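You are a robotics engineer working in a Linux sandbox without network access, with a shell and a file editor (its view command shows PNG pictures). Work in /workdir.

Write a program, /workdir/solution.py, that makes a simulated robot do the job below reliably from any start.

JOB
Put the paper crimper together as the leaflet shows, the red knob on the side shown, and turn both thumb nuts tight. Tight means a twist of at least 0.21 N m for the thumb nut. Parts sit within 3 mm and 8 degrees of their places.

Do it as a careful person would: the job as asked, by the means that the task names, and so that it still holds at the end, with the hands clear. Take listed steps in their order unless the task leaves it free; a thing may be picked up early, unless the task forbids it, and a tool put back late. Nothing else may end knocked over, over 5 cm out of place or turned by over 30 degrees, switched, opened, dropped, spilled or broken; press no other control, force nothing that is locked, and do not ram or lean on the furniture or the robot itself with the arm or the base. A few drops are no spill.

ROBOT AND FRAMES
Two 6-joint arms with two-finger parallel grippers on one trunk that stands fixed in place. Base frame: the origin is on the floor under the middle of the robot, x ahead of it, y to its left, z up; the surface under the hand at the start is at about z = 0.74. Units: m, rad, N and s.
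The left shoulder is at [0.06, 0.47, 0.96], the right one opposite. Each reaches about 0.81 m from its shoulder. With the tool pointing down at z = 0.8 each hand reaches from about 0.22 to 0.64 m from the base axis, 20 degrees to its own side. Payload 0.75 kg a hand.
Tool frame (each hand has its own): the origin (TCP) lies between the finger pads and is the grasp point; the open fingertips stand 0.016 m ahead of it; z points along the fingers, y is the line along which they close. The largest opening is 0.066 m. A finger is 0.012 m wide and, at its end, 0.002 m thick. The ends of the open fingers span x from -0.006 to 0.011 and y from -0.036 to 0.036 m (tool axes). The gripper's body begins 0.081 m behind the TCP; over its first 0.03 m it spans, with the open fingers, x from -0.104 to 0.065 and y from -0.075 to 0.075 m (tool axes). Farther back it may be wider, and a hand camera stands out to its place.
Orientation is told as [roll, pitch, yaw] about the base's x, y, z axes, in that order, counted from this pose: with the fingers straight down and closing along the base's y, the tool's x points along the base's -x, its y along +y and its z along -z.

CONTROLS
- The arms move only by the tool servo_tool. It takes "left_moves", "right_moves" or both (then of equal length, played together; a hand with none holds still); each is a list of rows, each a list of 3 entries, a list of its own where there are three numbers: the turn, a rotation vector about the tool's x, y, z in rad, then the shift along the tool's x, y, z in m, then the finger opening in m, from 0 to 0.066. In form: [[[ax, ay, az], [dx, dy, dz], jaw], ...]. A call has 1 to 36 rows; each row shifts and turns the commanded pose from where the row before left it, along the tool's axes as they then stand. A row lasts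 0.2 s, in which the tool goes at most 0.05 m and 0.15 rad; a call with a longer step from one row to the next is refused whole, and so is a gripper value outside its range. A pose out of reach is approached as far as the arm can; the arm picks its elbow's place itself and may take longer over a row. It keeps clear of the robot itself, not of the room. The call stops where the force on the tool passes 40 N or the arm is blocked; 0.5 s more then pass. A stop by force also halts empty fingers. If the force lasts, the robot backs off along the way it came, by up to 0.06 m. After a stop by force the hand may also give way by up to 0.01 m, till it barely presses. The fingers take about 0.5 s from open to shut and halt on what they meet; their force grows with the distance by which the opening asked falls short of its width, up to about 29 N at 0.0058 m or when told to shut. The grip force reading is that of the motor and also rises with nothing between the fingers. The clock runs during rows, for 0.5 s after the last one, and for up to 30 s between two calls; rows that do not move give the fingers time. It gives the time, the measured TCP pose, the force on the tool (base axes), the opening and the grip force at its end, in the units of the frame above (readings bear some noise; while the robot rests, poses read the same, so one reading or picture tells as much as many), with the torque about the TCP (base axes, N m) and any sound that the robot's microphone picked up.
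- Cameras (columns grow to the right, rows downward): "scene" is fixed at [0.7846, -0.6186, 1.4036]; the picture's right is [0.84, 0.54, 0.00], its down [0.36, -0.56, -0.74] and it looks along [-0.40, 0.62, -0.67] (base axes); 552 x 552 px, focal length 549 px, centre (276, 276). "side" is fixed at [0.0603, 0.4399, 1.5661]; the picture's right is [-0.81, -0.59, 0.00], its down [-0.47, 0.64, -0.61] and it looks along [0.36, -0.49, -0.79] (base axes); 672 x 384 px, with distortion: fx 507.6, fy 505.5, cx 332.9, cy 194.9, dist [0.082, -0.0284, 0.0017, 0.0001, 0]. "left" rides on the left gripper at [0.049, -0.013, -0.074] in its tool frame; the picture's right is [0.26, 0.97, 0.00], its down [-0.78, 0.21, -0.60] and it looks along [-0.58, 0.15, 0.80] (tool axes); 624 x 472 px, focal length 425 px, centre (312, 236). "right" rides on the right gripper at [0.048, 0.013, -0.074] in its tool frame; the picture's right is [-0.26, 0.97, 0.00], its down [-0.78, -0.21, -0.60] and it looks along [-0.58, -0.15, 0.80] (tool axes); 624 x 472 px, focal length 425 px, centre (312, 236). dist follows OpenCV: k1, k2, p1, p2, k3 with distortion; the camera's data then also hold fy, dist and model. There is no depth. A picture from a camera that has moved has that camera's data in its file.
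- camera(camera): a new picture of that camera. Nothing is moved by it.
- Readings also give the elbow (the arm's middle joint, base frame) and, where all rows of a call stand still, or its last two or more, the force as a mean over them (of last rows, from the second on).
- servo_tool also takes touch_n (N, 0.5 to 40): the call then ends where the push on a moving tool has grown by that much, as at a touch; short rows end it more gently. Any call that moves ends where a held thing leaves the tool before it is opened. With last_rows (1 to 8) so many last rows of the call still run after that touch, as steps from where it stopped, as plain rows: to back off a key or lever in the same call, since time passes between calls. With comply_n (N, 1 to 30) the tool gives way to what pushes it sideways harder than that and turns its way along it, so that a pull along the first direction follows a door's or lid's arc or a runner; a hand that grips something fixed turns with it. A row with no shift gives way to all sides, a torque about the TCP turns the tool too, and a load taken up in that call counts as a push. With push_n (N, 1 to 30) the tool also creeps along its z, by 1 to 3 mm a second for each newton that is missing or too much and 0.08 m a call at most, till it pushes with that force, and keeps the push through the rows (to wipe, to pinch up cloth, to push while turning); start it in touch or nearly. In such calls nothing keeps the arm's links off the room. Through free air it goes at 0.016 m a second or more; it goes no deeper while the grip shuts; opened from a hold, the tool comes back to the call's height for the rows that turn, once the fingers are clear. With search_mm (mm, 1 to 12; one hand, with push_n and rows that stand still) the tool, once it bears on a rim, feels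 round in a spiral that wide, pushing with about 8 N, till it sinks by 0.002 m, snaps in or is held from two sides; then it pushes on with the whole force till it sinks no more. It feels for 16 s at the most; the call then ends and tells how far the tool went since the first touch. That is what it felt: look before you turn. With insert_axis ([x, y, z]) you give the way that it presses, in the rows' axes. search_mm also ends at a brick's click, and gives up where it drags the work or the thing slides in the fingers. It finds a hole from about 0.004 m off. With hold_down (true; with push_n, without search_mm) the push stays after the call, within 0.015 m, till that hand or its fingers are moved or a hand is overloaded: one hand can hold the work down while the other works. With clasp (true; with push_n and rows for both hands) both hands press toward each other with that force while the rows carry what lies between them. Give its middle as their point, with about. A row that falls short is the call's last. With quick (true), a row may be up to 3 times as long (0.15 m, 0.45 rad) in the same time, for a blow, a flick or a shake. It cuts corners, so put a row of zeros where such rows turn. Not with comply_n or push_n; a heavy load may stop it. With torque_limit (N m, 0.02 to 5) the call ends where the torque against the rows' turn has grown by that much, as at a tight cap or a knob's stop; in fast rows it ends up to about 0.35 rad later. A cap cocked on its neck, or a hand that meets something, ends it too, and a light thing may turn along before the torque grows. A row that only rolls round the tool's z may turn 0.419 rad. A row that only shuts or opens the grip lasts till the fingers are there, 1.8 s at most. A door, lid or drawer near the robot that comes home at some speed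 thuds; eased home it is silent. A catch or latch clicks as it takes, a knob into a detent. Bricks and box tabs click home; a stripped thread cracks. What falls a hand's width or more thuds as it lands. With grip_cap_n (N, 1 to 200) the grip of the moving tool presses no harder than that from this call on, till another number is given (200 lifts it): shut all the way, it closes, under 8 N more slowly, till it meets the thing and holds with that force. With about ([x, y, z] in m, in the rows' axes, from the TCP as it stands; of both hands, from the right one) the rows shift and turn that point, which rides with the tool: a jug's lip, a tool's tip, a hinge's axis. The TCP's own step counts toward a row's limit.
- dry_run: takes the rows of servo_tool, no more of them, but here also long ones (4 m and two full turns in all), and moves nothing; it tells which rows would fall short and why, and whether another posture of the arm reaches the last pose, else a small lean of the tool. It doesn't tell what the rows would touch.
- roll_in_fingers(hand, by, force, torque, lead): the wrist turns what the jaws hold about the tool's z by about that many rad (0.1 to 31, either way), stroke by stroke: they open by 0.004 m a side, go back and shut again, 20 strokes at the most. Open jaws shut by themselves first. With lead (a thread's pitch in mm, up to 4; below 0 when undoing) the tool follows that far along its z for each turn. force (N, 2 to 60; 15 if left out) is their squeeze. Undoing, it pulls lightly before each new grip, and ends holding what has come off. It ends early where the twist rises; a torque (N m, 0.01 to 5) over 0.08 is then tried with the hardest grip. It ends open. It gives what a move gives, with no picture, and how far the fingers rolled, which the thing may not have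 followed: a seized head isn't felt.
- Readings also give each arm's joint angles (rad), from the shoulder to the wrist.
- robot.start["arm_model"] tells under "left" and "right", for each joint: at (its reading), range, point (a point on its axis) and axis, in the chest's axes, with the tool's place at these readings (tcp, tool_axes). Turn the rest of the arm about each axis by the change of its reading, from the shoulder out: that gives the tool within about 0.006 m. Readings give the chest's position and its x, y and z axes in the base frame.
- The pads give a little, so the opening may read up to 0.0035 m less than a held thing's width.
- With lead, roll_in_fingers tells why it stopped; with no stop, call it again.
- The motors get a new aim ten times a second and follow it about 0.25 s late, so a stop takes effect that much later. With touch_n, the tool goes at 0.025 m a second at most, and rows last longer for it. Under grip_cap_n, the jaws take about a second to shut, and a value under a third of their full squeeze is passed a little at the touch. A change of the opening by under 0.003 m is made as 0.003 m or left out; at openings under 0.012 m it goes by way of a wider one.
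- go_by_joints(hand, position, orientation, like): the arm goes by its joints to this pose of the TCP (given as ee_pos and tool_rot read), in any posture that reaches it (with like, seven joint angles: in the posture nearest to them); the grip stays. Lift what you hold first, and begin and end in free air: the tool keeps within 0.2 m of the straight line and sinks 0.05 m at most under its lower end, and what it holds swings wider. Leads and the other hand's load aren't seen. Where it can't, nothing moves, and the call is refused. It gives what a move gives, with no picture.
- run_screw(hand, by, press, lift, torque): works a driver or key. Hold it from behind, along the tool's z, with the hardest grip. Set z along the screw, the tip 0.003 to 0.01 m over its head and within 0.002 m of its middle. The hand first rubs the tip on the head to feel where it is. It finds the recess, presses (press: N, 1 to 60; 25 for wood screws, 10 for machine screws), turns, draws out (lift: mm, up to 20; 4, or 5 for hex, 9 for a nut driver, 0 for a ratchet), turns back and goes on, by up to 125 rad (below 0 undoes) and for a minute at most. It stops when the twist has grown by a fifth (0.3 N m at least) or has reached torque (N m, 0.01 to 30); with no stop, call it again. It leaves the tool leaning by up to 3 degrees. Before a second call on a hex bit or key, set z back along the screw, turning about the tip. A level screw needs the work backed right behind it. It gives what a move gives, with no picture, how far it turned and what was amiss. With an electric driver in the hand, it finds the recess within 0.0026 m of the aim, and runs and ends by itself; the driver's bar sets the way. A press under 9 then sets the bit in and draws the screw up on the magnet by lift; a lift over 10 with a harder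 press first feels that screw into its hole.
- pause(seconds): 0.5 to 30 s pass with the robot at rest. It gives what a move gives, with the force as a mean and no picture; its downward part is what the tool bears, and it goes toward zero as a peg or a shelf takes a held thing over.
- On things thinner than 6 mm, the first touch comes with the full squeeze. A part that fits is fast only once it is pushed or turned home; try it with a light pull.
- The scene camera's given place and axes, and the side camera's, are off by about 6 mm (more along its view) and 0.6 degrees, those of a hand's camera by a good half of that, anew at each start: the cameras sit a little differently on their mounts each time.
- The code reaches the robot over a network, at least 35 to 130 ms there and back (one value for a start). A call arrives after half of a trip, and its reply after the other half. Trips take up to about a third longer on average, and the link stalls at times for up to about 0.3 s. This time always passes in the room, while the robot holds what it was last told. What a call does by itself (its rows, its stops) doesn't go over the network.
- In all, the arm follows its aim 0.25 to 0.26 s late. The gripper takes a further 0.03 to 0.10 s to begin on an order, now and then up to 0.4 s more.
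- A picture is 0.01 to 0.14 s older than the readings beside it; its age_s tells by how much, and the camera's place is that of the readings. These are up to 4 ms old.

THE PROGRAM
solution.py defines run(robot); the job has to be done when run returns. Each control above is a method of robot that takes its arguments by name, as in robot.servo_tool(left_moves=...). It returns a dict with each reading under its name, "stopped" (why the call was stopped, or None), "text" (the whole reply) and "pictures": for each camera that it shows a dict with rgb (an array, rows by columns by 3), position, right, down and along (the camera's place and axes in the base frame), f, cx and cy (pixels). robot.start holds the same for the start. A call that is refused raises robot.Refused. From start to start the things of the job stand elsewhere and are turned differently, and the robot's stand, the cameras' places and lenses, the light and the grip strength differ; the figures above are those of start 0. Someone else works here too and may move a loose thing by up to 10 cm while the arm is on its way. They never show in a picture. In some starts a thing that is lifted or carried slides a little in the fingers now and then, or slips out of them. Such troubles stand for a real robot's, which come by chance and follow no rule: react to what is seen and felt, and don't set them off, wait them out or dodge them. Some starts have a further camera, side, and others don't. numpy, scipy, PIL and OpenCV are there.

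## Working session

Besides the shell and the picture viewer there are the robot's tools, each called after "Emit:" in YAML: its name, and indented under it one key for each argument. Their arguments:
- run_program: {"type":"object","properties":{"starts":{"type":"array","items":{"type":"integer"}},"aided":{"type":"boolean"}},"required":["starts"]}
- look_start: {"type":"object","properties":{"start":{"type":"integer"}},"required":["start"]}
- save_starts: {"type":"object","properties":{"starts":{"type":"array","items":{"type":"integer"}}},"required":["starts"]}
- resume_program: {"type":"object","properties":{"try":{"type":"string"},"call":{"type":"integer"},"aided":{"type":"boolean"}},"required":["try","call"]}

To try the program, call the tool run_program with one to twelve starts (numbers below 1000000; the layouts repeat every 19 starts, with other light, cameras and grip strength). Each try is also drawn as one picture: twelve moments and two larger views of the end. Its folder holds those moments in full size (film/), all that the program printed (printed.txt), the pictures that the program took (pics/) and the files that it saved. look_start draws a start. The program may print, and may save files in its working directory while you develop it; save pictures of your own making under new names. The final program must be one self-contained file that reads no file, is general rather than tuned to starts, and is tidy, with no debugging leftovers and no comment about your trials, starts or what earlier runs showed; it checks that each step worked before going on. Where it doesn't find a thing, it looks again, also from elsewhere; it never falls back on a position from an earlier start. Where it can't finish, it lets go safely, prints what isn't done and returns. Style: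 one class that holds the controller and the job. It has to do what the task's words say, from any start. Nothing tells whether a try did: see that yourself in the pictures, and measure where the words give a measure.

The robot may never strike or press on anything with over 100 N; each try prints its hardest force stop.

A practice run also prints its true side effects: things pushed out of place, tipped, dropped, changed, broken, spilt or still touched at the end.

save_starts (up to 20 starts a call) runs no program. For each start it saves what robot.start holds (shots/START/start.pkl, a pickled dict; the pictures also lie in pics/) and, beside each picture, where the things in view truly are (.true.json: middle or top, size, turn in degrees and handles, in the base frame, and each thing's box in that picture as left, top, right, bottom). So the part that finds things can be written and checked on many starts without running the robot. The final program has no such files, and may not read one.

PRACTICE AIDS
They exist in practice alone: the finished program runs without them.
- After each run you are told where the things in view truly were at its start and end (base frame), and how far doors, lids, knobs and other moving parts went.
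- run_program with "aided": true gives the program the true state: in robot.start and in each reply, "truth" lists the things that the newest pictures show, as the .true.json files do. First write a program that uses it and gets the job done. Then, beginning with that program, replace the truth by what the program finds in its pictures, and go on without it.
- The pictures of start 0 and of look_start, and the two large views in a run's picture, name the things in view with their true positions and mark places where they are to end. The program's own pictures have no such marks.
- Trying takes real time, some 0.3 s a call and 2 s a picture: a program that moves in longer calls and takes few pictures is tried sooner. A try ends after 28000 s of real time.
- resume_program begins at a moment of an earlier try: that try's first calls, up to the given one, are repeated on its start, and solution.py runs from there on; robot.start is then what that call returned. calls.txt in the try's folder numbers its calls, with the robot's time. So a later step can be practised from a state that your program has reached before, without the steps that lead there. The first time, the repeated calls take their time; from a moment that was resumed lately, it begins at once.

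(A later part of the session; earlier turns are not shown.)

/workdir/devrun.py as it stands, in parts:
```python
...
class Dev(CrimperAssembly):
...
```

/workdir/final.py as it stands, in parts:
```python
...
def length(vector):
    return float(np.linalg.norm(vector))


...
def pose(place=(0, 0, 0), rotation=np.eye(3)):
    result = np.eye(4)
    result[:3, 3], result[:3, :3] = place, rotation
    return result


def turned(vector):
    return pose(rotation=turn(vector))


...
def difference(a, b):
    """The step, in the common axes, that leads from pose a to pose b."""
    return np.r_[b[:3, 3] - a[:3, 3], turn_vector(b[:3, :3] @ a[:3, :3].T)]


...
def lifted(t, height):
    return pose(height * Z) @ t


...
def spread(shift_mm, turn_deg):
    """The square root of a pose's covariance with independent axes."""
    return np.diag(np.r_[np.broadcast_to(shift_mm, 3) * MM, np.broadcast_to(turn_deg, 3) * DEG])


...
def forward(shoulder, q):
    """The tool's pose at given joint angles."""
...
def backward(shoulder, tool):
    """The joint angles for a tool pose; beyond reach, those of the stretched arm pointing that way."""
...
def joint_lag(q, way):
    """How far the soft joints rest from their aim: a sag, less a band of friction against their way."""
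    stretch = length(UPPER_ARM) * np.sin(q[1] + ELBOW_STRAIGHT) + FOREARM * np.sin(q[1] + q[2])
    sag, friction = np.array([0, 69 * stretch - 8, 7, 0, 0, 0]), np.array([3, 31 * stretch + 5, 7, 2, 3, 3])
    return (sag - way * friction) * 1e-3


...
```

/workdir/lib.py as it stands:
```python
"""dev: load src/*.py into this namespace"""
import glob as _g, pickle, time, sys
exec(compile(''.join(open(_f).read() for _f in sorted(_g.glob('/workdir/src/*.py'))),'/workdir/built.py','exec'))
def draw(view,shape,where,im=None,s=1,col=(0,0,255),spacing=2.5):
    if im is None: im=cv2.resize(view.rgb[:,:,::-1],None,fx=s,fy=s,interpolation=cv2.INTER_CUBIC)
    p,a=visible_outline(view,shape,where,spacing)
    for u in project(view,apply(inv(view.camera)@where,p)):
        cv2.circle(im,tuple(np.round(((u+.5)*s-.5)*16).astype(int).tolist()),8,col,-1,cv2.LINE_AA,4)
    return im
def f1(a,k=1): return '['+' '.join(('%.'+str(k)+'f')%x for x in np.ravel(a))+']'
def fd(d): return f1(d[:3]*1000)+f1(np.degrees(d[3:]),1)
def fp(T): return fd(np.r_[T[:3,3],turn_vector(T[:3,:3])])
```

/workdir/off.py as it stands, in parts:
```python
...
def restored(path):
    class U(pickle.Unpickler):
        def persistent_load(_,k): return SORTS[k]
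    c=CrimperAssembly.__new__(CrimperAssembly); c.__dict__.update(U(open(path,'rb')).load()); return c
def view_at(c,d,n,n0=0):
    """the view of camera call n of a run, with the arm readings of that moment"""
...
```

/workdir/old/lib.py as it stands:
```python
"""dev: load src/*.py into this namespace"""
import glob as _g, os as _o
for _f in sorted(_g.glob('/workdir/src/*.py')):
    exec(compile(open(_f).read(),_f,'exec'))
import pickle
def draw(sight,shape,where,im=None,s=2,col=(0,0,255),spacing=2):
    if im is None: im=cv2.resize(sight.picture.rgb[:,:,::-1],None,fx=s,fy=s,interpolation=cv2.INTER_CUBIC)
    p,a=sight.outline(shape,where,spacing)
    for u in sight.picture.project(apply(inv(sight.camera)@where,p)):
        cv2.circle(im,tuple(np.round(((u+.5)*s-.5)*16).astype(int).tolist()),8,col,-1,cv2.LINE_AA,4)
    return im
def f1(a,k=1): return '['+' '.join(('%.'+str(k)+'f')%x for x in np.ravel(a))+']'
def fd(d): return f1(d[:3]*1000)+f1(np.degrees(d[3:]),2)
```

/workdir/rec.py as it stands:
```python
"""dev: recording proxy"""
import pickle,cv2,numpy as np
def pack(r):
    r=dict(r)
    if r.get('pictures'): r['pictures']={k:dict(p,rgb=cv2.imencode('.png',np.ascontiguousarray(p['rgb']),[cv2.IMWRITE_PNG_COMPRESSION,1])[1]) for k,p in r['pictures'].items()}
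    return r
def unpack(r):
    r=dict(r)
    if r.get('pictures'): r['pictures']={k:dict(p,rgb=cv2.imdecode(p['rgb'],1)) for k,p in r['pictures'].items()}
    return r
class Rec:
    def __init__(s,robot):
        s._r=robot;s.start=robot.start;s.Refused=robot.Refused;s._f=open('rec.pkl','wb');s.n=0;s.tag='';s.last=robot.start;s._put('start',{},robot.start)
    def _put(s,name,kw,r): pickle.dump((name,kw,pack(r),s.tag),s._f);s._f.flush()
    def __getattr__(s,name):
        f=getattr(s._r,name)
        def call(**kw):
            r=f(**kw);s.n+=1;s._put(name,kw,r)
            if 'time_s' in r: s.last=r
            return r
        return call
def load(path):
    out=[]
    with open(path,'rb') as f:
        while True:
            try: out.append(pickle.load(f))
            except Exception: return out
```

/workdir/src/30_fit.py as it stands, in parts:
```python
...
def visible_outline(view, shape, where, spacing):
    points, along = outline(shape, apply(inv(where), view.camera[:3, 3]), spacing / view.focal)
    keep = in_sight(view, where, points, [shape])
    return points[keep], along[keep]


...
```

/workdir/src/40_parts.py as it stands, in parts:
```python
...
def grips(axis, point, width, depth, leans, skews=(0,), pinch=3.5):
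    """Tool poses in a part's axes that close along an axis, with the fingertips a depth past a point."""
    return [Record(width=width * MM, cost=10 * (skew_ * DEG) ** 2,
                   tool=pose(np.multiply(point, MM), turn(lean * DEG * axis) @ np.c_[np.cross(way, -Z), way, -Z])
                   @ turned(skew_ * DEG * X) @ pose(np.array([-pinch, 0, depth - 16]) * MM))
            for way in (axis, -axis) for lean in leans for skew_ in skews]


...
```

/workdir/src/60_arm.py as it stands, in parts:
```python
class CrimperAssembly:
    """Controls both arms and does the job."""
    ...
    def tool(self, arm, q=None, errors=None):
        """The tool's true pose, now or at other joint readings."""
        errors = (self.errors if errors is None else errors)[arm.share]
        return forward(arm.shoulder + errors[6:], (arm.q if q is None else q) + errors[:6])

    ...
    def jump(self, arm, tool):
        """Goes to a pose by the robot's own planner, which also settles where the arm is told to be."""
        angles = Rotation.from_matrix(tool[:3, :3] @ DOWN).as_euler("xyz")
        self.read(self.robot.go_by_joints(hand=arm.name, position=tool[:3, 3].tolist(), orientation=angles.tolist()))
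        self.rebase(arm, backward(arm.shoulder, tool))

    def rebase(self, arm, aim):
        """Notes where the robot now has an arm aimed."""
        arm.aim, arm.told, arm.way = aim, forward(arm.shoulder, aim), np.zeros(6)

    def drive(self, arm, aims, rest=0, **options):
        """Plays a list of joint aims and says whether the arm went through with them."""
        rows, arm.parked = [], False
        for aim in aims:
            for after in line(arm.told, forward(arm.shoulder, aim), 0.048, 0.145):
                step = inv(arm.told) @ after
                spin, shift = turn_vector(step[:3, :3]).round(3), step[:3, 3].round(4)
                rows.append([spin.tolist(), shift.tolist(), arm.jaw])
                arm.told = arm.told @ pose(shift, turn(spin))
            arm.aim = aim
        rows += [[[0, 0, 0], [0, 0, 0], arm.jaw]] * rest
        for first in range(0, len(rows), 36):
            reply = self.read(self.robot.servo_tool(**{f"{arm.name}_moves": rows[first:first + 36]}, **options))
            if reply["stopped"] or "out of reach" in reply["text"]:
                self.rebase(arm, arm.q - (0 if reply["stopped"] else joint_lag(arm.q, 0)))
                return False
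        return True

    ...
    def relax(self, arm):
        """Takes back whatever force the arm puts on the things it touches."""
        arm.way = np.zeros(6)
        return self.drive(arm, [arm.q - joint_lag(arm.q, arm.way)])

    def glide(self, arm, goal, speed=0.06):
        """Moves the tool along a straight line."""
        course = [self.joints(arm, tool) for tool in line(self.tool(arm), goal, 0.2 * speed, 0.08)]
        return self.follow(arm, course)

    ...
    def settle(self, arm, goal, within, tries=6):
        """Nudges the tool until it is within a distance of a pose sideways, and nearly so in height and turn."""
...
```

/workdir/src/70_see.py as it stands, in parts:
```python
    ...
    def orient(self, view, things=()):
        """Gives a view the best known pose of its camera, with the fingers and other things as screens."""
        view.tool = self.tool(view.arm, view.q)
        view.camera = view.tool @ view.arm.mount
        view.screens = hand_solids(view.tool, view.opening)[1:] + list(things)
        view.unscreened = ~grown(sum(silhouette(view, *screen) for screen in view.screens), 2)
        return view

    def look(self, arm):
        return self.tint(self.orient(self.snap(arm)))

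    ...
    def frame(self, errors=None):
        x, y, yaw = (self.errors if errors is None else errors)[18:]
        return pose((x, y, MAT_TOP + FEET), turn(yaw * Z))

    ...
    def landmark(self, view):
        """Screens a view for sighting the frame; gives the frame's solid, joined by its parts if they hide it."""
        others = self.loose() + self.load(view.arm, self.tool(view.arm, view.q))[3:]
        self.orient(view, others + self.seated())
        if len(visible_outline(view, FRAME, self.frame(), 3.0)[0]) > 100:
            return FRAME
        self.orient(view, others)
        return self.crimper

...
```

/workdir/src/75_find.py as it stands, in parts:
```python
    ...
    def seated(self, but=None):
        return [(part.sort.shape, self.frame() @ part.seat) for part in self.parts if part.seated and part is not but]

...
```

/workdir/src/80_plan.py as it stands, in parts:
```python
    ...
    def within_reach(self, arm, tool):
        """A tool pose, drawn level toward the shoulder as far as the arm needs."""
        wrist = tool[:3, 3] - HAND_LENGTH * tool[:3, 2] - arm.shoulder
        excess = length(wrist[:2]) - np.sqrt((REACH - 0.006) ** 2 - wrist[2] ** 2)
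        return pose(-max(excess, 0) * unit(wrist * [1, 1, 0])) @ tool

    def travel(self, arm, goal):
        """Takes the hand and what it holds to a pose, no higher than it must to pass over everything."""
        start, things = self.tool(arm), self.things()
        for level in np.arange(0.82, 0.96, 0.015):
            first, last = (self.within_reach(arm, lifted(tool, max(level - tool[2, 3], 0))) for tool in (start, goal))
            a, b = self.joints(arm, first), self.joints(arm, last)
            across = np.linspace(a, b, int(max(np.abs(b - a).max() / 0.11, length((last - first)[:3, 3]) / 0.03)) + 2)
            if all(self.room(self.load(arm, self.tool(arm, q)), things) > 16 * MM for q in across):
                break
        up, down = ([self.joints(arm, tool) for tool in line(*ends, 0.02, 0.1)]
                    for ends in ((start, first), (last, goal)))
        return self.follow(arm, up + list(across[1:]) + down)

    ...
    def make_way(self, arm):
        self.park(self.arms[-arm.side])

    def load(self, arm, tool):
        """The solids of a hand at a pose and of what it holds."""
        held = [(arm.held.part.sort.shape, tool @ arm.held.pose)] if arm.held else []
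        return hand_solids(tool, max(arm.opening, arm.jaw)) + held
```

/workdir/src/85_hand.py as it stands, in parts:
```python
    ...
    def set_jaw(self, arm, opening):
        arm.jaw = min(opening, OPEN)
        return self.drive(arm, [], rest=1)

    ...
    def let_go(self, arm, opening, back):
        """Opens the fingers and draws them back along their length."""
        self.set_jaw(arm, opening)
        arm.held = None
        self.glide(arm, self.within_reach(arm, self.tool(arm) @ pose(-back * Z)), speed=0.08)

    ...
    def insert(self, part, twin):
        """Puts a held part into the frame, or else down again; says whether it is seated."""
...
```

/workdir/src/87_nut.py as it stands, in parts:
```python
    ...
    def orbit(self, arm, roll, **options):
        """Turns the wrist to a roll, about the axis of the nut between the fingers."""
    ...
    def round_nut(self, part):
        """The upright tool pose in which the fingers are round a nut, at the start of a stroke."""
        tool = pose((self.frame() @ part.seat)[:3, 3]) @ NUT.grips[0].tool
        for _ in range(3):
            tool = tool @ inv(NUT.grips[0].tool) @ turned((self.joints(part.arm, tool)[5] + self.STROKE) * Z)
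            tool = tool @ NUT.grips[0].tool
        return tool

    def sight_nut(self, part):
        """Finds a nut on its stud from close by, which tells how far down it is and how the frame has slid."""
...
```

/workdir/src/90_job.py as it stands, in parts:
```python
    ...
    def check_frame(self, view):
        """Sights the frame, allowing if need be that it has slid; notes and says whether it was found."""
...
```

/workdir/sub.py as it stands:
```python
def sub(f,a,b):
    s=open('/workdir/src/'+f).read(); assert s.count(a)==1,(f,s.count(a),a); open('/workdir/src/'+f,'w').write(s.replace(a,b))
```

```bash
cd /workdir && cat > tr.py <<'EOF'
from off import *
d,a,b=sys.argv[1],int(sys.argv[2]),int(sys.argv[3]); side=sys.argv[4]
R=load('runs/'+d+'/rec.pkl'); sh=np.array([.06,.47*(1 if side=='left' else -1),.96])
for i in range(a,b+1):
    name,kw,r,_=R[i]
    if name=='camera': print(i,'cam'); continue
    rot=Rotation.from_euler("xyz", r[side+"_tool_rot"]).as_matrix() @ DOWN
    q=backward(sh,pose(r[side+'_ee_pos'],rot)); rows=kw.get(side+'_moves',[])
    sp=np.sum([x[0] for x in rows],0) if rows else 0; sf=np.sum([x[1] for x in rows],0) if rows else 0
    print(i,len(rows),f1(np.array(sp),3),f1(np.array(sf)*1000),'| pos',f1(np.array(r[side+'_ee_pos'])*1000),'roll %.3f'%q[5],'jaw %.1f'%(r[side+'_opening']*1000),'T %.2f'%(-rot[:,2]@r[side+'_wrist_torque']),f1(r[side+'_wrist_force'],0),(r['stopped'] or '')[:50])
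EOF
./py tr.py 034_start6 326 340 left; ./py tr.py 034_start6 475 501 left;  ./py tr.py 034_start3 505 540 right
```

```text
326 1 [-0.023 -0.006 0.004] [2.3 5.0 16.3] | pos [422.2 37.6 878.2] roll -2.056 jaw 42.1 T -0.01 [3 -2 2] 
327 1 [0.029 0.008 -0.013] [-0.5 -4.8 -15.5] | pos [422.2 37.9 878.4] roll -2.065 jaw 42.1 T -0.01 [1 -2 0] 
328 1 [0.000 0.000 0.000] [0.0 0.0 0.0] | pos [421.2 37.0 878.0] roll -2.066 jaw 25.7 T -0.04 [4 -6 3] 
329 31 [0.048 0.006 4.115] [3.7 -17.4 -0.2] | pos [421.4 32.7 878.3] roll -0.080 jaw 25.0 T -0.29 [-8 7 -2] stopped in row 16 (left hand): the torque grew by 
330 1 [0.003 -0.037 -0.001] [-5.2 0.0 -19.1] | pos [421.5 32.6 878.4] roll -0.090 jaw 25.0 T -0.21 [6 -7 -0] 
331 2 [0.000 0.000 0.030] [0.0 0.0 0.0] | pos [421.5 32.5 878.4] roll -0.091 jaw 25.0 T 0.23 [7 -9 1] 
332 2 [0.000 0.000 0.030] [0.0 0.0 0.0] | pos [421.5 32.6 878.5] roll -0.068 jaw 25.0 T 0.32 [0 -1 -5] 
333 2 [0.000 0.000 0.030] [0.0 0.0 0.0] | pos [421.6 32.6 878.7] roll -0.044 jaw 25.0 T 0.31 [-4 4 -7] 
334 2 [0.000 0.000 0.030] [0.0 0.0 0.0] | pos [421.7 32.4 878.8] roll -0.015 jaw 25.0 T 0.35 [-2 2 -5] 
335 2 [0.000 0.000 0.010] [0.0 0.0 0.0] | pos [421.8 32.4 878.6] roll -0.004 jaw 25.0 T 0.34 [2 -4 -4] 
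336 1 [-0.002 -0.001 -0.053] [-0.5 0.1 -0.3] | pos [421.9 32.7 878.2] roll -0.005 jaw 25.0 T -0.27 [6 -8 0] 
337 1 [0.000 0.000 0.000] [0.0 0.0 0.0] | pos [422.5 32.5 880.5] roll -0.029 jaw 42.1 T -0.04 [2 -2 -2] 
338 cam
339 1 [0.000 0.000 0.000] [0.0 0.0 0.0] | pos [422.8 32.2 881.3] roll -0.030 jaw 42.1 T -0.01 [4 -5 -2] 
340 3 [0.000 -0.033 -0.002] [-6.1 1.0 -57.1] | pos [423.6 31.5 936.9] roll -0.032 jaw 42.1 T 0.04 [-1 0 -4] 
475 1 [0.000 0.000 0.000] [0.0 0.0 0.0] | pos [423.8 33.3 877.4] roll -2.051 jaw 26.9 T -0.01 [-4 3 1] 
476 31 [0.040 0.003 4.108] [2.1 -14.4 -0.2] | pos [423.9 33.4 877.4] roll -2.005 jaw 26.9 T -0.27 [-7 9 -1] stopped in row 3 (left hand): the torque grew by t
477 1 [0.034 0.016 -0.001] [1.6 -4.4 -19.5] | pos [423.9 33.3 877.6] roll -2.010 jaw 26.9 T -0.21 [8 -9 1] 
478 2 [0.000 0.000 0.030] [0.0 0.0 0.0] | pos [423.9 33.3 877.6] roll -2.010 jaw 26.9 T 0.16 [8 -10 -0] 
479 2 [0.000 0.000 0.030] [0.0 0.0 0.0] | pos [423.9 33.3 877.7] roll -1.987 jaw 26.9 T 0.26 [1 1 -5] 
480 2 [0.000 0.000 0.030] [0.0 0.0 0.0] | pos [424.0 33.1 877.7] roll -1.959 jaw 26.9 T 0.26 [4 -5 -2] 
481 2 [0.000 0.000 0.030] [0.0 0.0 0.0] | pos [424.4 32.9 877.7] roll -1.923 jaw 26.9 T 0.21 [7 -9 -0] 
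482 2 [0.000 0.000 0.030] [0.0 0.0 0.0] | pos [424.5 32.9 877.8] roll -1.895 jaw 26.5 T 0.22 [8 -9 -0] 
483 2 [0.000 0.000 0.030] [0.0 0.0 0.0] | pos [424.4 33.3 877.9] roll -1.862 jaw 26.5 T 0.13 [-4 4 -8] 
484 2 [0.000 0.000 0.030] [0.0 0.0 0.0] | pos [424.6 33.1 878.0] roll -1.830 jaw 26.5 T 0.19 [2 -2 -2] 
485 2 [0.000 0.000 0.030] [0.0 0.0 0.0] | pos [424.0 33.1 878.6] roll -1.797 jaw 26.1 T 0.18 [4 -5 -2] 
486 2 [0.000 0.000 0.030] [0.0 0.0 0.0] | pos [424.2 33.1 878.3] roll -1.764 jaw 26.1 T 0.06 [9 -10 0] 
487 2 [0.000 0.000 0.030] [0.0 0.0 0.0] | pos [423.5 32.9 879.5] roll -1.731 jaw 25.7 T 0.05 [-7 8 -9] 
488 2 [0.000 0.000 0.030] [0.0 0.0 0.0] | pos [423.7 32.8 879.7] roll -1.691 jaw 25.4 T -0.09 [-2 3 -10] 
489 2 [0.000 0.000 0.030] [0.0 0.0 0.0] | pos [424.1 33.4 878.7] roll -1.671 jaw 25.0 T 0.09 [7 -10 -0] 
490 2 [0.000 0.000 0.030] [0.0 0.0 0.0] | pos [423.9 33.4 878.8] roll -1.648 jaw 25.0 T 0.16 [-5 6 -11] 
491 2 [0.000 0.000 0.030] [0.0 0.0 0.0] | pos [424.0 33.4 879.0] roll -1.625 jaw 25.0 T 0.24 [-3 2 -10] 
492 2 [0.000 0.000 0.030] [0.0 0.0 0.0] | pos [424.4 33.4 879.1] roll -1.602 jaw 25.0 T 0.32 [-2 2 -10] 
493 2 [0.000 0.000 0.030] [0.0 0.0 0.0] | pos [424.3 32.9 879.8] roll -1.572 jaw 25.0 T 0.35 [-6 6 -14] 
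494 2 [0.000 0.000 0.010] [0.0 0.0 0.0] | pos [424.4 32.7 879.8] roll -1.563 jaw 25.0 T 0.31 [2 -4 -9] 
495 2 [0.000 0.000 0.030] [0.0 0.0 0.0] | pos [424.6 32.7 880.9] roll -1.534 jaw 25.0 T 0.36 [1 -2 -8] 
496 2 [0.000 0.000 0.010] [0.0 0.0 0.0] | pos [424.7 32.7 880.9] roll -1.524 jaw 25.0 T 0.35 [-6 6 -12] 
497 1 [0.006 -0.002 -0.049] [-0.3 -1.2 -3.4] | pos [424.9 32.7 880.8] roll -1.525 jaw 25.0 T -0.18 [-1 1 -7] 
498 1 [0.000 0.000 0.000] [0.0 0.0 0.0] | pos [425.1 32.5 882.0] roll -1.541 jaw 42.1 T -0.02 [1 -1 -4] 
499 cam
500 1 [0.000 0.000 0.000] [0.0 0.0 0.0] | pos [425.2 32.3 882.6] roll -1.541 jaw 42.1 T 0.01 [2 -2 -4] 
501 3 [0.031 -0.002 -0.003] [-1.3 -5.5 -56.4] | pos [427.5 30.0 937.9] roll -1.540 jaw 42.1 T -0.02 [-1 1 -5] 
505 1 [-0.020 -0.006 -0.015] [0.4 3.9 12.8] | pos [437.9 -41.2 875.4] roll -2.076 jaw 41.8 T -0.02 [4 4 -1] 
506 1 [0.000 0.000 0.000] [0.0 0.0 0.0] | pos [438.7 -42.7 875.0] roll -2.073 jaw 25.7 T -0.09 [8 9 3] 
507 31 [0.054 0.008 4.118] [4.1 -18.6 0.2] | pos [441.3 -42.0 875.1] roll -0.487 jaw 24.8 T -0.20 [2 3 2] stopped in row 14 (right hand): the torque grew by
508 1 [0.018 -0.033 0.001] [-4.0 -3.0 -19.7] | pos [441.0 -42.0 875.3] roll -0.496 jaw 24.8 T -0.08 [-2 -1 -11] 
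509 2 [0.000 0.000 0.030] [0.0 0.0 0.0] | pos [440.4 -42.3 875.6] roll -0.491 jaw 24.8 T 0.13 [-5 -5 -12] 
510 2 [0.000 0.000 0.030] [0.0 0.0 0.0] | pos [440.4 -42.3 875.6] roll -0.464 jaw 24.8 T 0.25 [2 2 -11] 
511 2 [0.000 0.000 0.030] [0.0 0.0 0.0] | pos [440.4 -42.3 875.6] roll -0.439 jaw 24.8 T 0.25 [1 3 -9] 
512 2 [0.000 0.000 0.030] [0.0 0.0 0.0] | pos [440.5 -42.3 875.6] roll -0.387 jaw 24.8 T 0.04 [2 2 -9] 
513 2 [0.000 0.000 0.030] [0.0 0.0 0.0] | pos [440.6 -42.3 875.5] roll -0.368 jaw 24.8 T 0.04 [8 10 -6] 
514 2 [0.000 0.000 0.030] [0.0 0.0 0.0] | pos [440.6 -42.4 875.5] roll -0.334 jaw 24.8 T 0.05 [7 9 -6] 
515 2 [0.000 0.000 0.030] [0.0 0.0 0.0] | pos [440.6 -42.4 875.5] roll -0.304 jaw 24.8 T 0.05 [9 9 -6] 
516 2 [0.000 0.000 0.030] [0.0 0.0 0.0] | pos [440.4 -42.5 875.5] roll -0.271 jaw 24.8 T 0.04 [9 10 -4] 
517 2 [0.000 0.000 0.030] [0.0 0.0 0.0] | pos [440.5 -42.6 875.5] roll -0.240 jaw 24.8 T 0.03 [8 9 -5] 
518 2 [0.000 0.000 0.030] [0.0 0.0 0.0] | pos [440.5 -42.6 875.5] roll -0.210 jaw 24.8 T 0.00 [8 10 -5] 
519 2 [0.000 0.000 0.030] [0.0 0.0 0.0] | pos [440.5 -42.6 875.5] roll -0.179 jaw 24.8 T 0.06 [8 10 -6] 
520 2 [0.000 0.000 0.030] [0.0 0.0 0.0] | pos [439.4 -41.9 877.5] roll -0.152 jaw 24.8 T 0.04 [5 7 -5] 
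521 2 [0.000 0.000 0.030] [0.0 0.0 0.0] | pos [439.5 -42.0 877.4] roll -0.124 jaw 24.8 T 0.08 [1 3 -8] 
522 2 [0.000 0.000 0.030] [0.0 0.0 0.0] | pos [439.6 -42.0 877.4] roll -0.092 jaw 24.8 T 0.06 [3 4 -7] 
523 2 [0.000 0.000 0.030] [0.0 0.0 0.0] | pos [439.7 -42.0 877.3] roll -0.064 jaw 24.8 T 0.06 [2 3 -7] 
524 2 [0.000 0.000 0.030] [0.0 0.0 0.0] | pos [439.8 -42.1 877.3] roll -0.037 jaw 24.8 T 0.07 [3 4 -7] 
525 2 [0.000 0.000 0.030] [0.0 0.0 0.0] | pos [439.8 -42.1 877.3] roll -0.008 jaw 24.8 T 0.04 [3 3 -8] 
526 2 [0.000 0.000 0.030] [0.0 0.0 0.0] | pos [439.9 -42.2 877.2] roll 0.023 jaw 24.8 T 0.05 [2 4 -8] 
527 2 [0.000 0.000 0.030] [0.0 0.0 0.0] | pos [440.0 -42.3 876.9] roll 0.063 jaw 24.8 T 0.03 [3 4 -7] 
528 2 [0.000 0.000 0.030] [0.0 0.0 0.0] | pos [440.0 -42.3 876.9] roll 0.089 jaw 24.8 T 0.07 [3 4 -8] 
529 2 [0.000 0.000 0.030] [0.0 0.0 0.0] | pos [440.0 -42.4 876.8] roll 0.118 jaw 24.8 T 0.07 [2 2 -10] 
530 2 [0.000 0.000 0.030] [0.0 0.0 0.0] | pos [440.1 -42.5 876.8] roll 0.145 jaw 24.8 T 0.09 [3 4 -8] 
531 2 [0.000 0.000 0.030] [0.0 0.0 0.0] | pos [440.2 -42.5 876.7] roll 0.172 jaw 24.8 T 0.10 [2 2 -6] 
532 2 [0.000 0.000 0.030] [0.0 0.0 0.0] | pos [440.1 -42.6 876.8] roll 0.202 jaw 24.8 T 0.06 [2 3 -10] 
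533 2 [0.000 0.000 0.030] [0.0 0.0 0.0] | pos [440.1 -42.7 876.8] roll 0.231 jaw 24.8 T 0.10 [2 2 -9] 
534 2 [0.000 0.000 0.030] [0.0 0.0 0.0] | pos [440.2 -42.7 876.7] roll 0.269 jaw 24.8 T 0.11 [2 2 -9] 
535 2 [0.000 0.000 0.030] [0.0 0.0 0.0] | pos [440.2 -42.7 876.7] roll 0.297 jaw 24.8 T 0.11 [1 2 -8] 
536 2 [0.000 0.000 0.030] [0.0 0.0 0.0] | pos [440.2 -42.7 876.8] roll 0.326 jaw 24.8 T 0.14 [-3 -5 -11] 
537 2 [0.000 0.000 0.030] [0.0 0.0 0.0] | pos [440.3 -42.7 876.8] roll 0.352 jaw 24.8 T 0.16 [4 4 -7] 
538 1 [0.001 0.001 -0.032] [1.1 -0.2 -1.7] | pos [440.1 -42.8 876.8] roll 0.347 jaw 24.8 T -0.13 [-2 -3 -13] 
539 1 [0.000 0.000 0.000] [0.0 0.0 0.0] | pos [440.5 -43.0 878.4] roll 0.339 jaw 41.8 T -0.06 [-1 -1 -5] 
540 19 [-0.026 0.012 -2.408] [2.2 10.6 -0.2] | pos [432.7 -41.9 882.1] roll -2.055 jaw 41.8 T -0.03 [4 4 -2] 
```

```bash
cd /workdir && ./py tr.py 034_start3 496 504 right; ./py tr.py 034_start3 541 603 right | awk 'NR<24 || NR%3==0' | cut -c1-170; ./py tr.py 034_start3 373 396 left | cut -c1-150
```

```text
496 1 [0.000 0.000 0.000] [0.0 0.0 0.0] | pos [436.7 -42.4 875.2] roll -2.075 jaw 26.2 T -0.02 [6 7 5] 
497 31 [0.047 0.005 4.113] [3.0 -16.5 0.3] | pos [439.4 -44.2 875.0] roll 2.011 jaw 24.8 T 0.11 [-5 -2 -0] 
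498 1 [-0.004 0.007 -0.039] [4.7 -1.1 -0.2] | pos [439.5 -44.2 875.0] roll 2.001 jaw 24.8 T -0.07 [-5 -6 0] 
499 1 [0.000 0.000 0.000] [0.0 0.0 0.0] | pos [439.6 -44.1 875.2] roll 1.993 jaw 41.8 T -0.06 [-5 -6 -2] 
500 31 [-0.049 0.007 -4.067] [3.7 16.3 -0.3] | pos [435.0 -39.7 874.4] roll -2.048 jaw 41.8 T -0.05 [4 6 1] 
501 cam
502 1 [-0.014 -0.007 0.006] [2.0 5.5 3.2] | pos [435.0 -43.7 871.1] roll -2.059 jaw 41.8 T -0.03 [6 8 1] 
503 1 [0.032 0.018 -0.006] [2.2 -4.7 -17.0] | pos [436.0 -43.9 874.2] roll -2.059 jaw 41.8 T -0.02 [6 6 -1] 
504 1 [0.011 0.004 0.005] [0.0 -2.6 -0.5] | pos [437.4 -42.0 876.6] roll -2.059 jaw 41.8 T 0.05 [3 4 -2] 
541 cam
542 2 [-0.002 -0.006 0.008] [4.5 -0.7 13.5] | pos [436.6 -41.7 884.4] roll -2.062 jaw 41.8 T -0.02 [-9 -9 -2] 
543 1 [-0.016 -0.012 0.010] [-1.9 3.4 8.8] | pos [437.0 -41.6 882.5] roll -2.060 jaw 41.8 T 0.03 [-0 0 2] 
544 1 [-0.005 -0.001 0.000] [-0.4 1.0 -0.3] | pos [436.1 -42.5 882.0] roll -2.057 jaw 41.8 T 0.00 [3 4 2] 
545 1 [0.001 0.002 0.001] [0.3 -0.1 0.1] | pos [436.4 -43.2 880.7] roll -2.057 jaw 41.8 T -0.01 [0 0 1] 
546 1 [0.041 0.021 -0.021] [1.7 -4.4 -26.2] | pos [435.8 -43.6 882.3] roll -2.076 jaw 41.8 T -0.03 [1 1 -3] 
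547 1 [0.000 0.000 0.000] [0.0 0.0 0.0] | pos [437.1 -44.2 885.2] roll -2.074 jaw 0.0 T 0.01 [-1 -2 -3] 
548 1 [0.001 0.004 -0.016] [1.1 0.7 -4.5] | pos [437.7 -44.4 886.4] roll -2.086 jaw 0.0 T -0.02 [3 2 -4] 
549 1 [0.000 0.000 0.000] [0.0 0.0 0.0] | pos [437.6 -44.3 886.9] roll -2.093 jaw 41.8 T 0.01 [1 2 -3] 
550 1 [0.001 0.000 0.027] [0.0 -0.1 0.0] | pos [437.6 -44.2 887.4] roll -2.070 jaw 41.8 T 0.02 [0 -0 -4] 
551 cam
552 2 [-0.032 -0.018 -0.007] [-5.4 0.9 24.5] | pos [436.8 -41.4 887.4] roll -2.065 jaw 41.8 T 0.02 [-1 -1 2] 
553 1 [-0.009 -0.006 0.008] [-0.8 1.7 5.3] | pos [436.4 -41.1 885.9] roll -2.055 jaw 41.8 T 0.00 [2 2 3] 
554 1 [-0.001 -0.002 0.005] [0.4 0.7 0.3] | pos [436.4 -41.3 884.9] roll -2.055 jaw 41.8 T 0.03 [2 3 3] 
555 1 [-0.002 -0.002 0.001] [0.2 0.7 0.9] | pos [435.2 -42.3 880.7] roll -2.055 jaw 41.8 T 0.02 [1 2 1] 
556 1 [0.047 0.030 -0.021] [2.5 -4.5 -26.7] | pos [434.9 -42.1 881.7] roll -2.072 jaw 41.8 T 0.01 [-1 -1 -4] 
557 1 [0.000 0.000 0.000] [0.0 0.0 0.0] | pos [435.8 -43.4 882.4] roll -2.068 jaw 24.3 T -0.05 [8 10 0] 
558 31 [0.043 0.004 4.113] [3.0 -16.1 0.3] | pos [435.8 -41.3 885.6] roll -1.599 jaw 0.0 T 0.01 [-3 -2 -1] stopped in row 4 (right hand): the held thing left
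559 1 [0.038 0.001 0.001] [0.8 -4.6 -19.5] | pos [435.5 -40.7 887.0] roll -1.605 jaw 0.0 T -0.01 [4 5 -2] 
560 2 [0.000 0.000 0.030] [0.0 0.0 0.0] | pos [436.6 -39.8 889.6] roll -1.579 jaw 0.0 T 0.02 [-0 1 -3] 
561 2 [0.000 0.000 0.030] [0.0 0.0 0.0] | pos [436.8 -39.5 892.9] roll -1.549 jaw 0.0 T 0.03 [2 2 -2] 
562 2 [0.000 0.000 0.030] [0.0 0.0 0.0] | pos [436.8 -39.4 893.3] roll -1.521 jaw 0.0 T 0.02 [3 3 -2] 
563 2 [0.000 0.000 0.030] [0.0 0.0 0.0] | pos [437.1 -39.4 893.5] roll -1.486 jaw 0.0 T 0.04 [1 1 -2] 
564 2 [0.000 0.000 0.030] [0.0 0.0 0.0] | pos [437.5 -38.9 893.0] roll -1.458 jaw 0.0 T 0.02 [9 11 1] 
567 2 [0.000 0.000 0.030] [0.0 0.0 0.0] | pos [436.7 -39.8 891.4] roll -1.366 jaw 0.0 T 0.02 [10 11 1] 
570 2 [0.000 0.000 0.030] [0.0 0.0 0.0] | pos [436.8 -39.6 892.2] roll -1.276 jaw 0.0 T -0.01 [8 10 -1] 
573 2 [0.000 0.000 0.030] [0.0 0.0 0.0] | pos [436.9 -39.9 892.6] roll -1.186 jaw 0.0 T 0.02 [3 2 -1] 
576 2 [0.000 0.000 0.030] [0.0 0.0 0.0] | pos [436.7 -40.0 894.0] roll -1.098 jaw 0.0 T 0.05 [4 6 -0] 
579 2 [0.000 0.000 0.030] [0.0 0.0 0.0] | pos [436.9 -39.7 895.2] roll -1.014 jaw 0.0 T -0.01 [-2 -2 -4] 
582 2 [0.000 0.000 0.030] [0.0 0.0 0.0] | pos [438.0 -38.9 896.4] roll -0.915 jaw 0.0 T 0.03 [8 10 1] 
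585 2 [0.000 0.000 0.030] [0.0 0.0 0.0] | pos [437.8 -39.2 896.2] roll -0.826 jaw 0.0 T -0.01 [7 9 0] 
588 2 [0.000 0.001 0.030] [0.0 0.0 0.0] | pos [437.5 -39.4 896.5] roll -0.739 jaw 0.0 T -0.02 [0 0 -2] 
591 10 [-0.016 0.001 -1.314] [0.1 4.0 0.0] | pos [436.2 -40.7 901.7] roll -2.049 jaw 42.1 T -0.04 [2 3 -1] 
594 1 [-0.018 -0.010 0.004] [-2.0 3.4 8.0] | pos [440.4 -41.7 883.8] roll -2.053 jaw 42.1 T 0.03 [1 2 2] 
597 1 [0.046 0.026 -0.007] [3.2 -5.4 -27.3] | pos [440.4 -42.6 881.6] roll -2.057 jaw 42.1 T -0.01 [-2 -2 -3] 
600 1 [0.036 0.011 0.001] [2.0 -4.1 -19.7] | pos [442.6 -42.7 888.9] roll -1.867 jaw 0.0 T 0.01 [2 3 -1] 
603 2 [0.000 0.000 0.030] [0.0 0.0 0.0] | pos [443.0 -41.9 891.4] roll -1.780 jaw 0.0 T 0.06 [5 7 0] 
373 1 [0.000 0.000 0.000] [0.0 0.0 0.0] | pos [402.2 72.7 878.7] roll -2.060 jaw 25.9 T -0.02 [2 -2 -0] 
374 31 [0.046 0.005 4.110] [3.5 -16.1 -0.1] | pos [402.8 69.9 878.7] roll 0.126 jaw 24.8 T -0.22 [3 -2 0] stopped in row 18 (left hand): the torque gr
375 1 [-0.004 -0.035 0.000] [-4.1 0.6 -17.0] | pos [402.8 69.9 878.7] roll 0.118 jaw 24.8 T -0.17 [3 -4 -8] 
376 2 [-0.001 0.000 0.030] [0.0 0.0 0.0] | pos [402.7 70.0 878.7] roll 0.122 jaw 24.8 T 0.13 [4 -5 -9] 
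377 2 [0.001 0.000 0.030] [0.0 0.0 0.0] | pos [402.7 70.0 878.8] roll 0.144 jaw 24.8 T 0.25 [2 -4 -9] 
378 2 [0.000 0.000 0.030] [0.0 0.0 0.0] | pos [402.7 69.9 878.8] roll 0.173 jaw 24.8 T 0.27 [3 -4 -10] 
379 2 [0.000 0.000 0.030] [0.0 0.0 0.0] | pos [402.8 69.9 878.8] roll 0.203 jaw 24.8 T 0.31 [4 -5 -9] 
380 2 [0.000 0.000 0.030] [0.0 0.0 0.0] | pos [402.8 69.9 878.9] roll 0.235 jaw 24.8 T 0.30 [-1 1 -10] 
381 2 [0.000 0.000 0.030] [0.0 0.0 0.0] | pos [402.9 69.8 879.0] roll 0.260 jaw 24.8 T 0.30 [1 -1 -9] 
382 2 [0.000 0.000 0.030] [0.0 0.0 0.0] | pos [403.8 69.8 878.8] roll 0.294 jaw 24.8 T 0.28 [4 -6 -8] 
383 2 [0.000 0.000 0.030] [0.0 0.0 0.0] | pos [403.5 69.8 879.1] roll 0.327 jaw 24.8 T 0.28 [-5 5 -16] 
384 2 [0.000 0.000 0.030] [0.0 0.0 0.0] | pos [403.5 69.7 879.2] roll 0.350 jaw 24.8 T 0.36 [3 -4 -9] 
385 2 [0.000 0.000 0.010] [0.0 0.0 0.0] | pos [403.6 69.7 879.1] roll 0.363 jaw 24.8 T 0.31 [4 -4 -9] 
386 2 [0.000 0.000 0.030] [0.0 0.0 0.0] | pos [403.7 69.8 879.1] roll 0.395 jaw 25.1 T 0.27 [3 -3 -9] 
387 2 [0.000 0.000 0.030] [0.0 0.0 0.0] | pos [403.9 69.9 879.1] roll 0.420 jaw 25.1 T 0.37 [3 -3 -9] 
388 2 [0.000 0.000 0.010] [0.0 0.0 0.0] | pos [403.9 70.0 879.1] roll 0.438 jaw 25.1 T 0.29 [1 0 -11] 
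389 2 [0.000 0.000 0.030] [0.0 0.0 0.0] | pos [404.1 70.1 879.0] roll 0.459 jaw 25.1 T 0.40 [7 -7 -6] 
390 2 [0.000 0.000 0.010] [0.0 0.0 0.0] | pos [404.0 70.1 879.2] roll 0.471 jaw 25.1 T 0.29 [-5 5 -13] 
391 2 [0.000 0.000 0.030] [0.0 0.0 0.0] | pos [404.0 70.0 879.3] roll 0.493 jaw 25.1 T 0.33 [3 -3 -9] 
392 2 [0.000 0.000 0.030] [0.0 0.0 0.0] | pos [404.0 70.2 879.5] roll 0.531 jaw 25.1 T 0.32 [-4 5 -14] 
393 2 [0.000 0.000 0.030] [0.0 0.0 0.0] | pos [403.9 70.1 879.6] roll 0.554 jaw 25.1 T 0.40 [3 -4 -9] 
394 2 [0.000 0.000 0.010] [0.0 0.0 0.0] | pos [404.1 70.1 879.6] roll 0.569 jaw 25.1 T 0.35 [4 -2 -9] 
395 1 [-0.003 -0.002 -0.048] [0.1 1.4 -0.8] | pos [404.1 70.1 879.6] roll 0.565 jaw 25.1 T -0.14 [-1 0 -11] 
396 1 [0.000 0.000 0.000] [0.0 0.0 0.0] | pos [404.1 69.8 880.2] roll 0.562 jaw 42.1 T -0.01 [0 0 -4] 
```

```bash
cd /workdir && cat > t3.py <<'EOF'
from off import *
ims=[]
for d,st,n in (('runs/034_start6',501,505),('runs/034_start3',684,688)):
    c=restored(d+'/state_%d.pkl'%st); v=view_at(c,d,n)
    sh=c.landmark(v); print(sh is FRAME,len(visible_outline(v,sh,c.frame(),3.)[0]))
    f=fit(v,sh,c.frame(),spread((3,3,1),(0.3,.3,2))); print(f.match,f.count,fd(f.twist))
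    ims.append(draw(v,sh,f.pose))
cv2.imwrite('v/a.png',np.hstack(ims))
R=load('runs/034_start3/rec.pkl')
for i in (507,512,558): print([l for l in R[i][2]['text'].split('\n') if not l.startswith(('left_','right_','time_s','chest'))], [k for k in R[i][2] if not k.startswith(('left','right'))])
EOF
./py t3.py; python -c "
import json;d=json.load(open('/workdir/start0/pics/000_scene.json'));print(d.keys())"; ls shots | head -3; ls shots/0/pics; python -c "
import json,glob;d=json.load(open(glob.glob('/workdir/shots/0/pics/*scene*true.json')[0]));print([t for t in (d if isinstance(d,list) else d['things']) if 'nut' in t['name']][0])"
```

```text
False 469
0.5108872964594188 450 [1.0 -0.8 -0.9][0.1 0.3 -0.3]
False 322
0.6399159704722431 304 [-5.8 -1.9 -2.5][-0.0 -0.2 3.9]
["right joints allow a turn about the tool's z of: [3.491, -2.443]", 'stopped in row 14 (right hand): the torque grew by the amount asked; the commanded pose is now the measured one'] ['stopped', 'text', 'time_s', 'chest position', 'chest axes', 'stopped in row 14 (right hand)', 'pictures']
["right joints allow a turn about the tool's z of: [3.316, -2.618]"] ['stopped', 'text', 'time_s', 'chest position', 'chest axes', 'pictures']
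["right joints allow a turn about the tool's z of: [4.538, -1.396]", 'stopped in row 4 (right hand): the held thing left the tool; the commanded pose is now the measured one'] ['stopped', 'text', 'time_s', 'chest position', 'chest axes', 'stopped in row 4 (right hand)', 'pictures']
dict_keys(['position', 'right', 'down', 'along', 'f', 'cx', 'cy', 'age_s'])
0
1
10
000_left.json
000_left.png
000_left.true.json
000_right.json
000_right.png
000_right.true.json
000_scene.json
000_scene.png
000_scene.true.json
000_side.json
000_side.png
000_side.true.json
{'name': 'thumb nut', 'centre': [0.346, 0.287, 0.756], 'size': [0.028, 0.028, 0.015], 'yaw': -79.0, 'tilt': 0, 'foot_top_z': [0.749, 0.764], 'box': [323, 181, 336, 192]}
```

View /workdir/v/a.png

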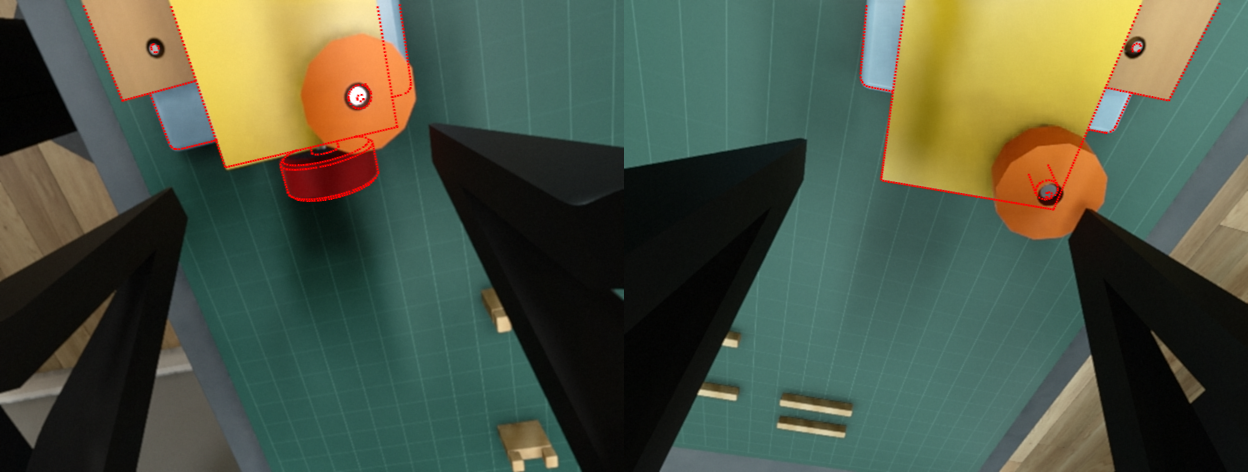

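```bash
cd /workdir && cat > e.py <<'EOF'
from sub import sub
sub('70_see.py','''        self.orient(view, others)
''','''        self.orient(view, others + [thing for thing in self.seated() if thing[0] is NUT.shape])
''')
sub('60_arm.py','''        self.rebase(arm, backward(arm.shoulder, tool))

    def rebase(self, arm, aim):
        """Notes where the robot now has an arm aimed."""
        arm.aim, arm.told, arm.way = aim, forward(arm.shoulder, aim), np.zeros(6)
''','''        self.rebase(arm, backward(arm.shoulder, tool), exactly=True)

    def rebase(self, arm, aim, exactly):
        """Notes where the robot now has an arm aimed."""
        arm.aim, arm.told, arm.way, arm.in_step = aim, forward(arm.shoulder, aim), np.zeros(6), exactly
''')
sub('60_arm.py','''self.rebase(arm, arm.q - (0 if reply["stopped"] else joint_lag(arm.q, 0)))''','''self.rebase(arm, arm.q - joint_lag(arm.q, 0), exactly=False)''')
sub('80_plan.py','''        start, things = self.tool(arm), self.things()
''','''        if not arm.in_step:
            self.jump(arm, arm.told)
        start, things = self.tool(arm), self.things()
''')
EOF
./py e.py; cat > solution.py <<'EOF'
import sys; sys.path.insert(0,'/workdir')
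from devrun import *
def screw_down(self, part):
    arm, tight = part.arm, False
    self.make_way(arm)
    arm.jaw = 0.042
    self.travel(arm, self.within_reach(arm, lifted(self.round_nut(part), 0.03)))
    self.check_frame(self.look(arm))
    again=part.tight; total=0
    for k in range(18):
        if not self.sight_nut(part): break
        if length(difference(self.tool(arm), self.round_nut(part))[:3]) > 6 * MM:
            self.glide(arm, self.round_nut(part), speed=0.04)
        self.settle(arm, self.round_nut(part), 1.2 * MM, tries=3)
        self.relax(arm)
        self.set_jaw(arm, 0)
        if k<7 and not again:
            CrimperAssembly.orbit(self,arm, self.STROKE, torque_limit=0.25)
        else:
            T=[0]; pivot=inv(NUT.grips[0].tool)[:3,3]; txt=''; q0=arm.q[5]
            while arm.q[5]<2.0:
                d=0.1 if max(T[-3:])<.17 else .04
                a=forward(arm.shoulder,arm.aim); b=a@pose(pivot)@turned(d*Z)@pose(-pivot)
                if not self.drive(arm,[backward(arm.shoulder,b)],rest=1): break
                T.append(arm.twist)
                print(arm.name[0],again,k,'%.3f %.3f %.1f %.1f'%(total+arm.q[5]-q0,arm.twist,arm.opening*1000,self.robot.last[arm.name+'_wrist_force'][2]),file=CURVE,flush=True)
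                if min(T[-2:])>.45: tight=True; break
            total+=arm.q[5]-q0
        self.relax(arm)
        self.set_jaw(arm, 0.042)
        if tight:
            tight = self.sight_nut(part); self.check_frame(self.look(arm))
            break
        self.orbit(arm, -self.STROKE)
    self.let_go(arm, 0.042, 0.04)
    return tight
CURVE=open('curve.txt','w')
Dev.screw_down=screw_down
def run(robot):
    start(robot).run()
EOF
```

```text
(no output)
```

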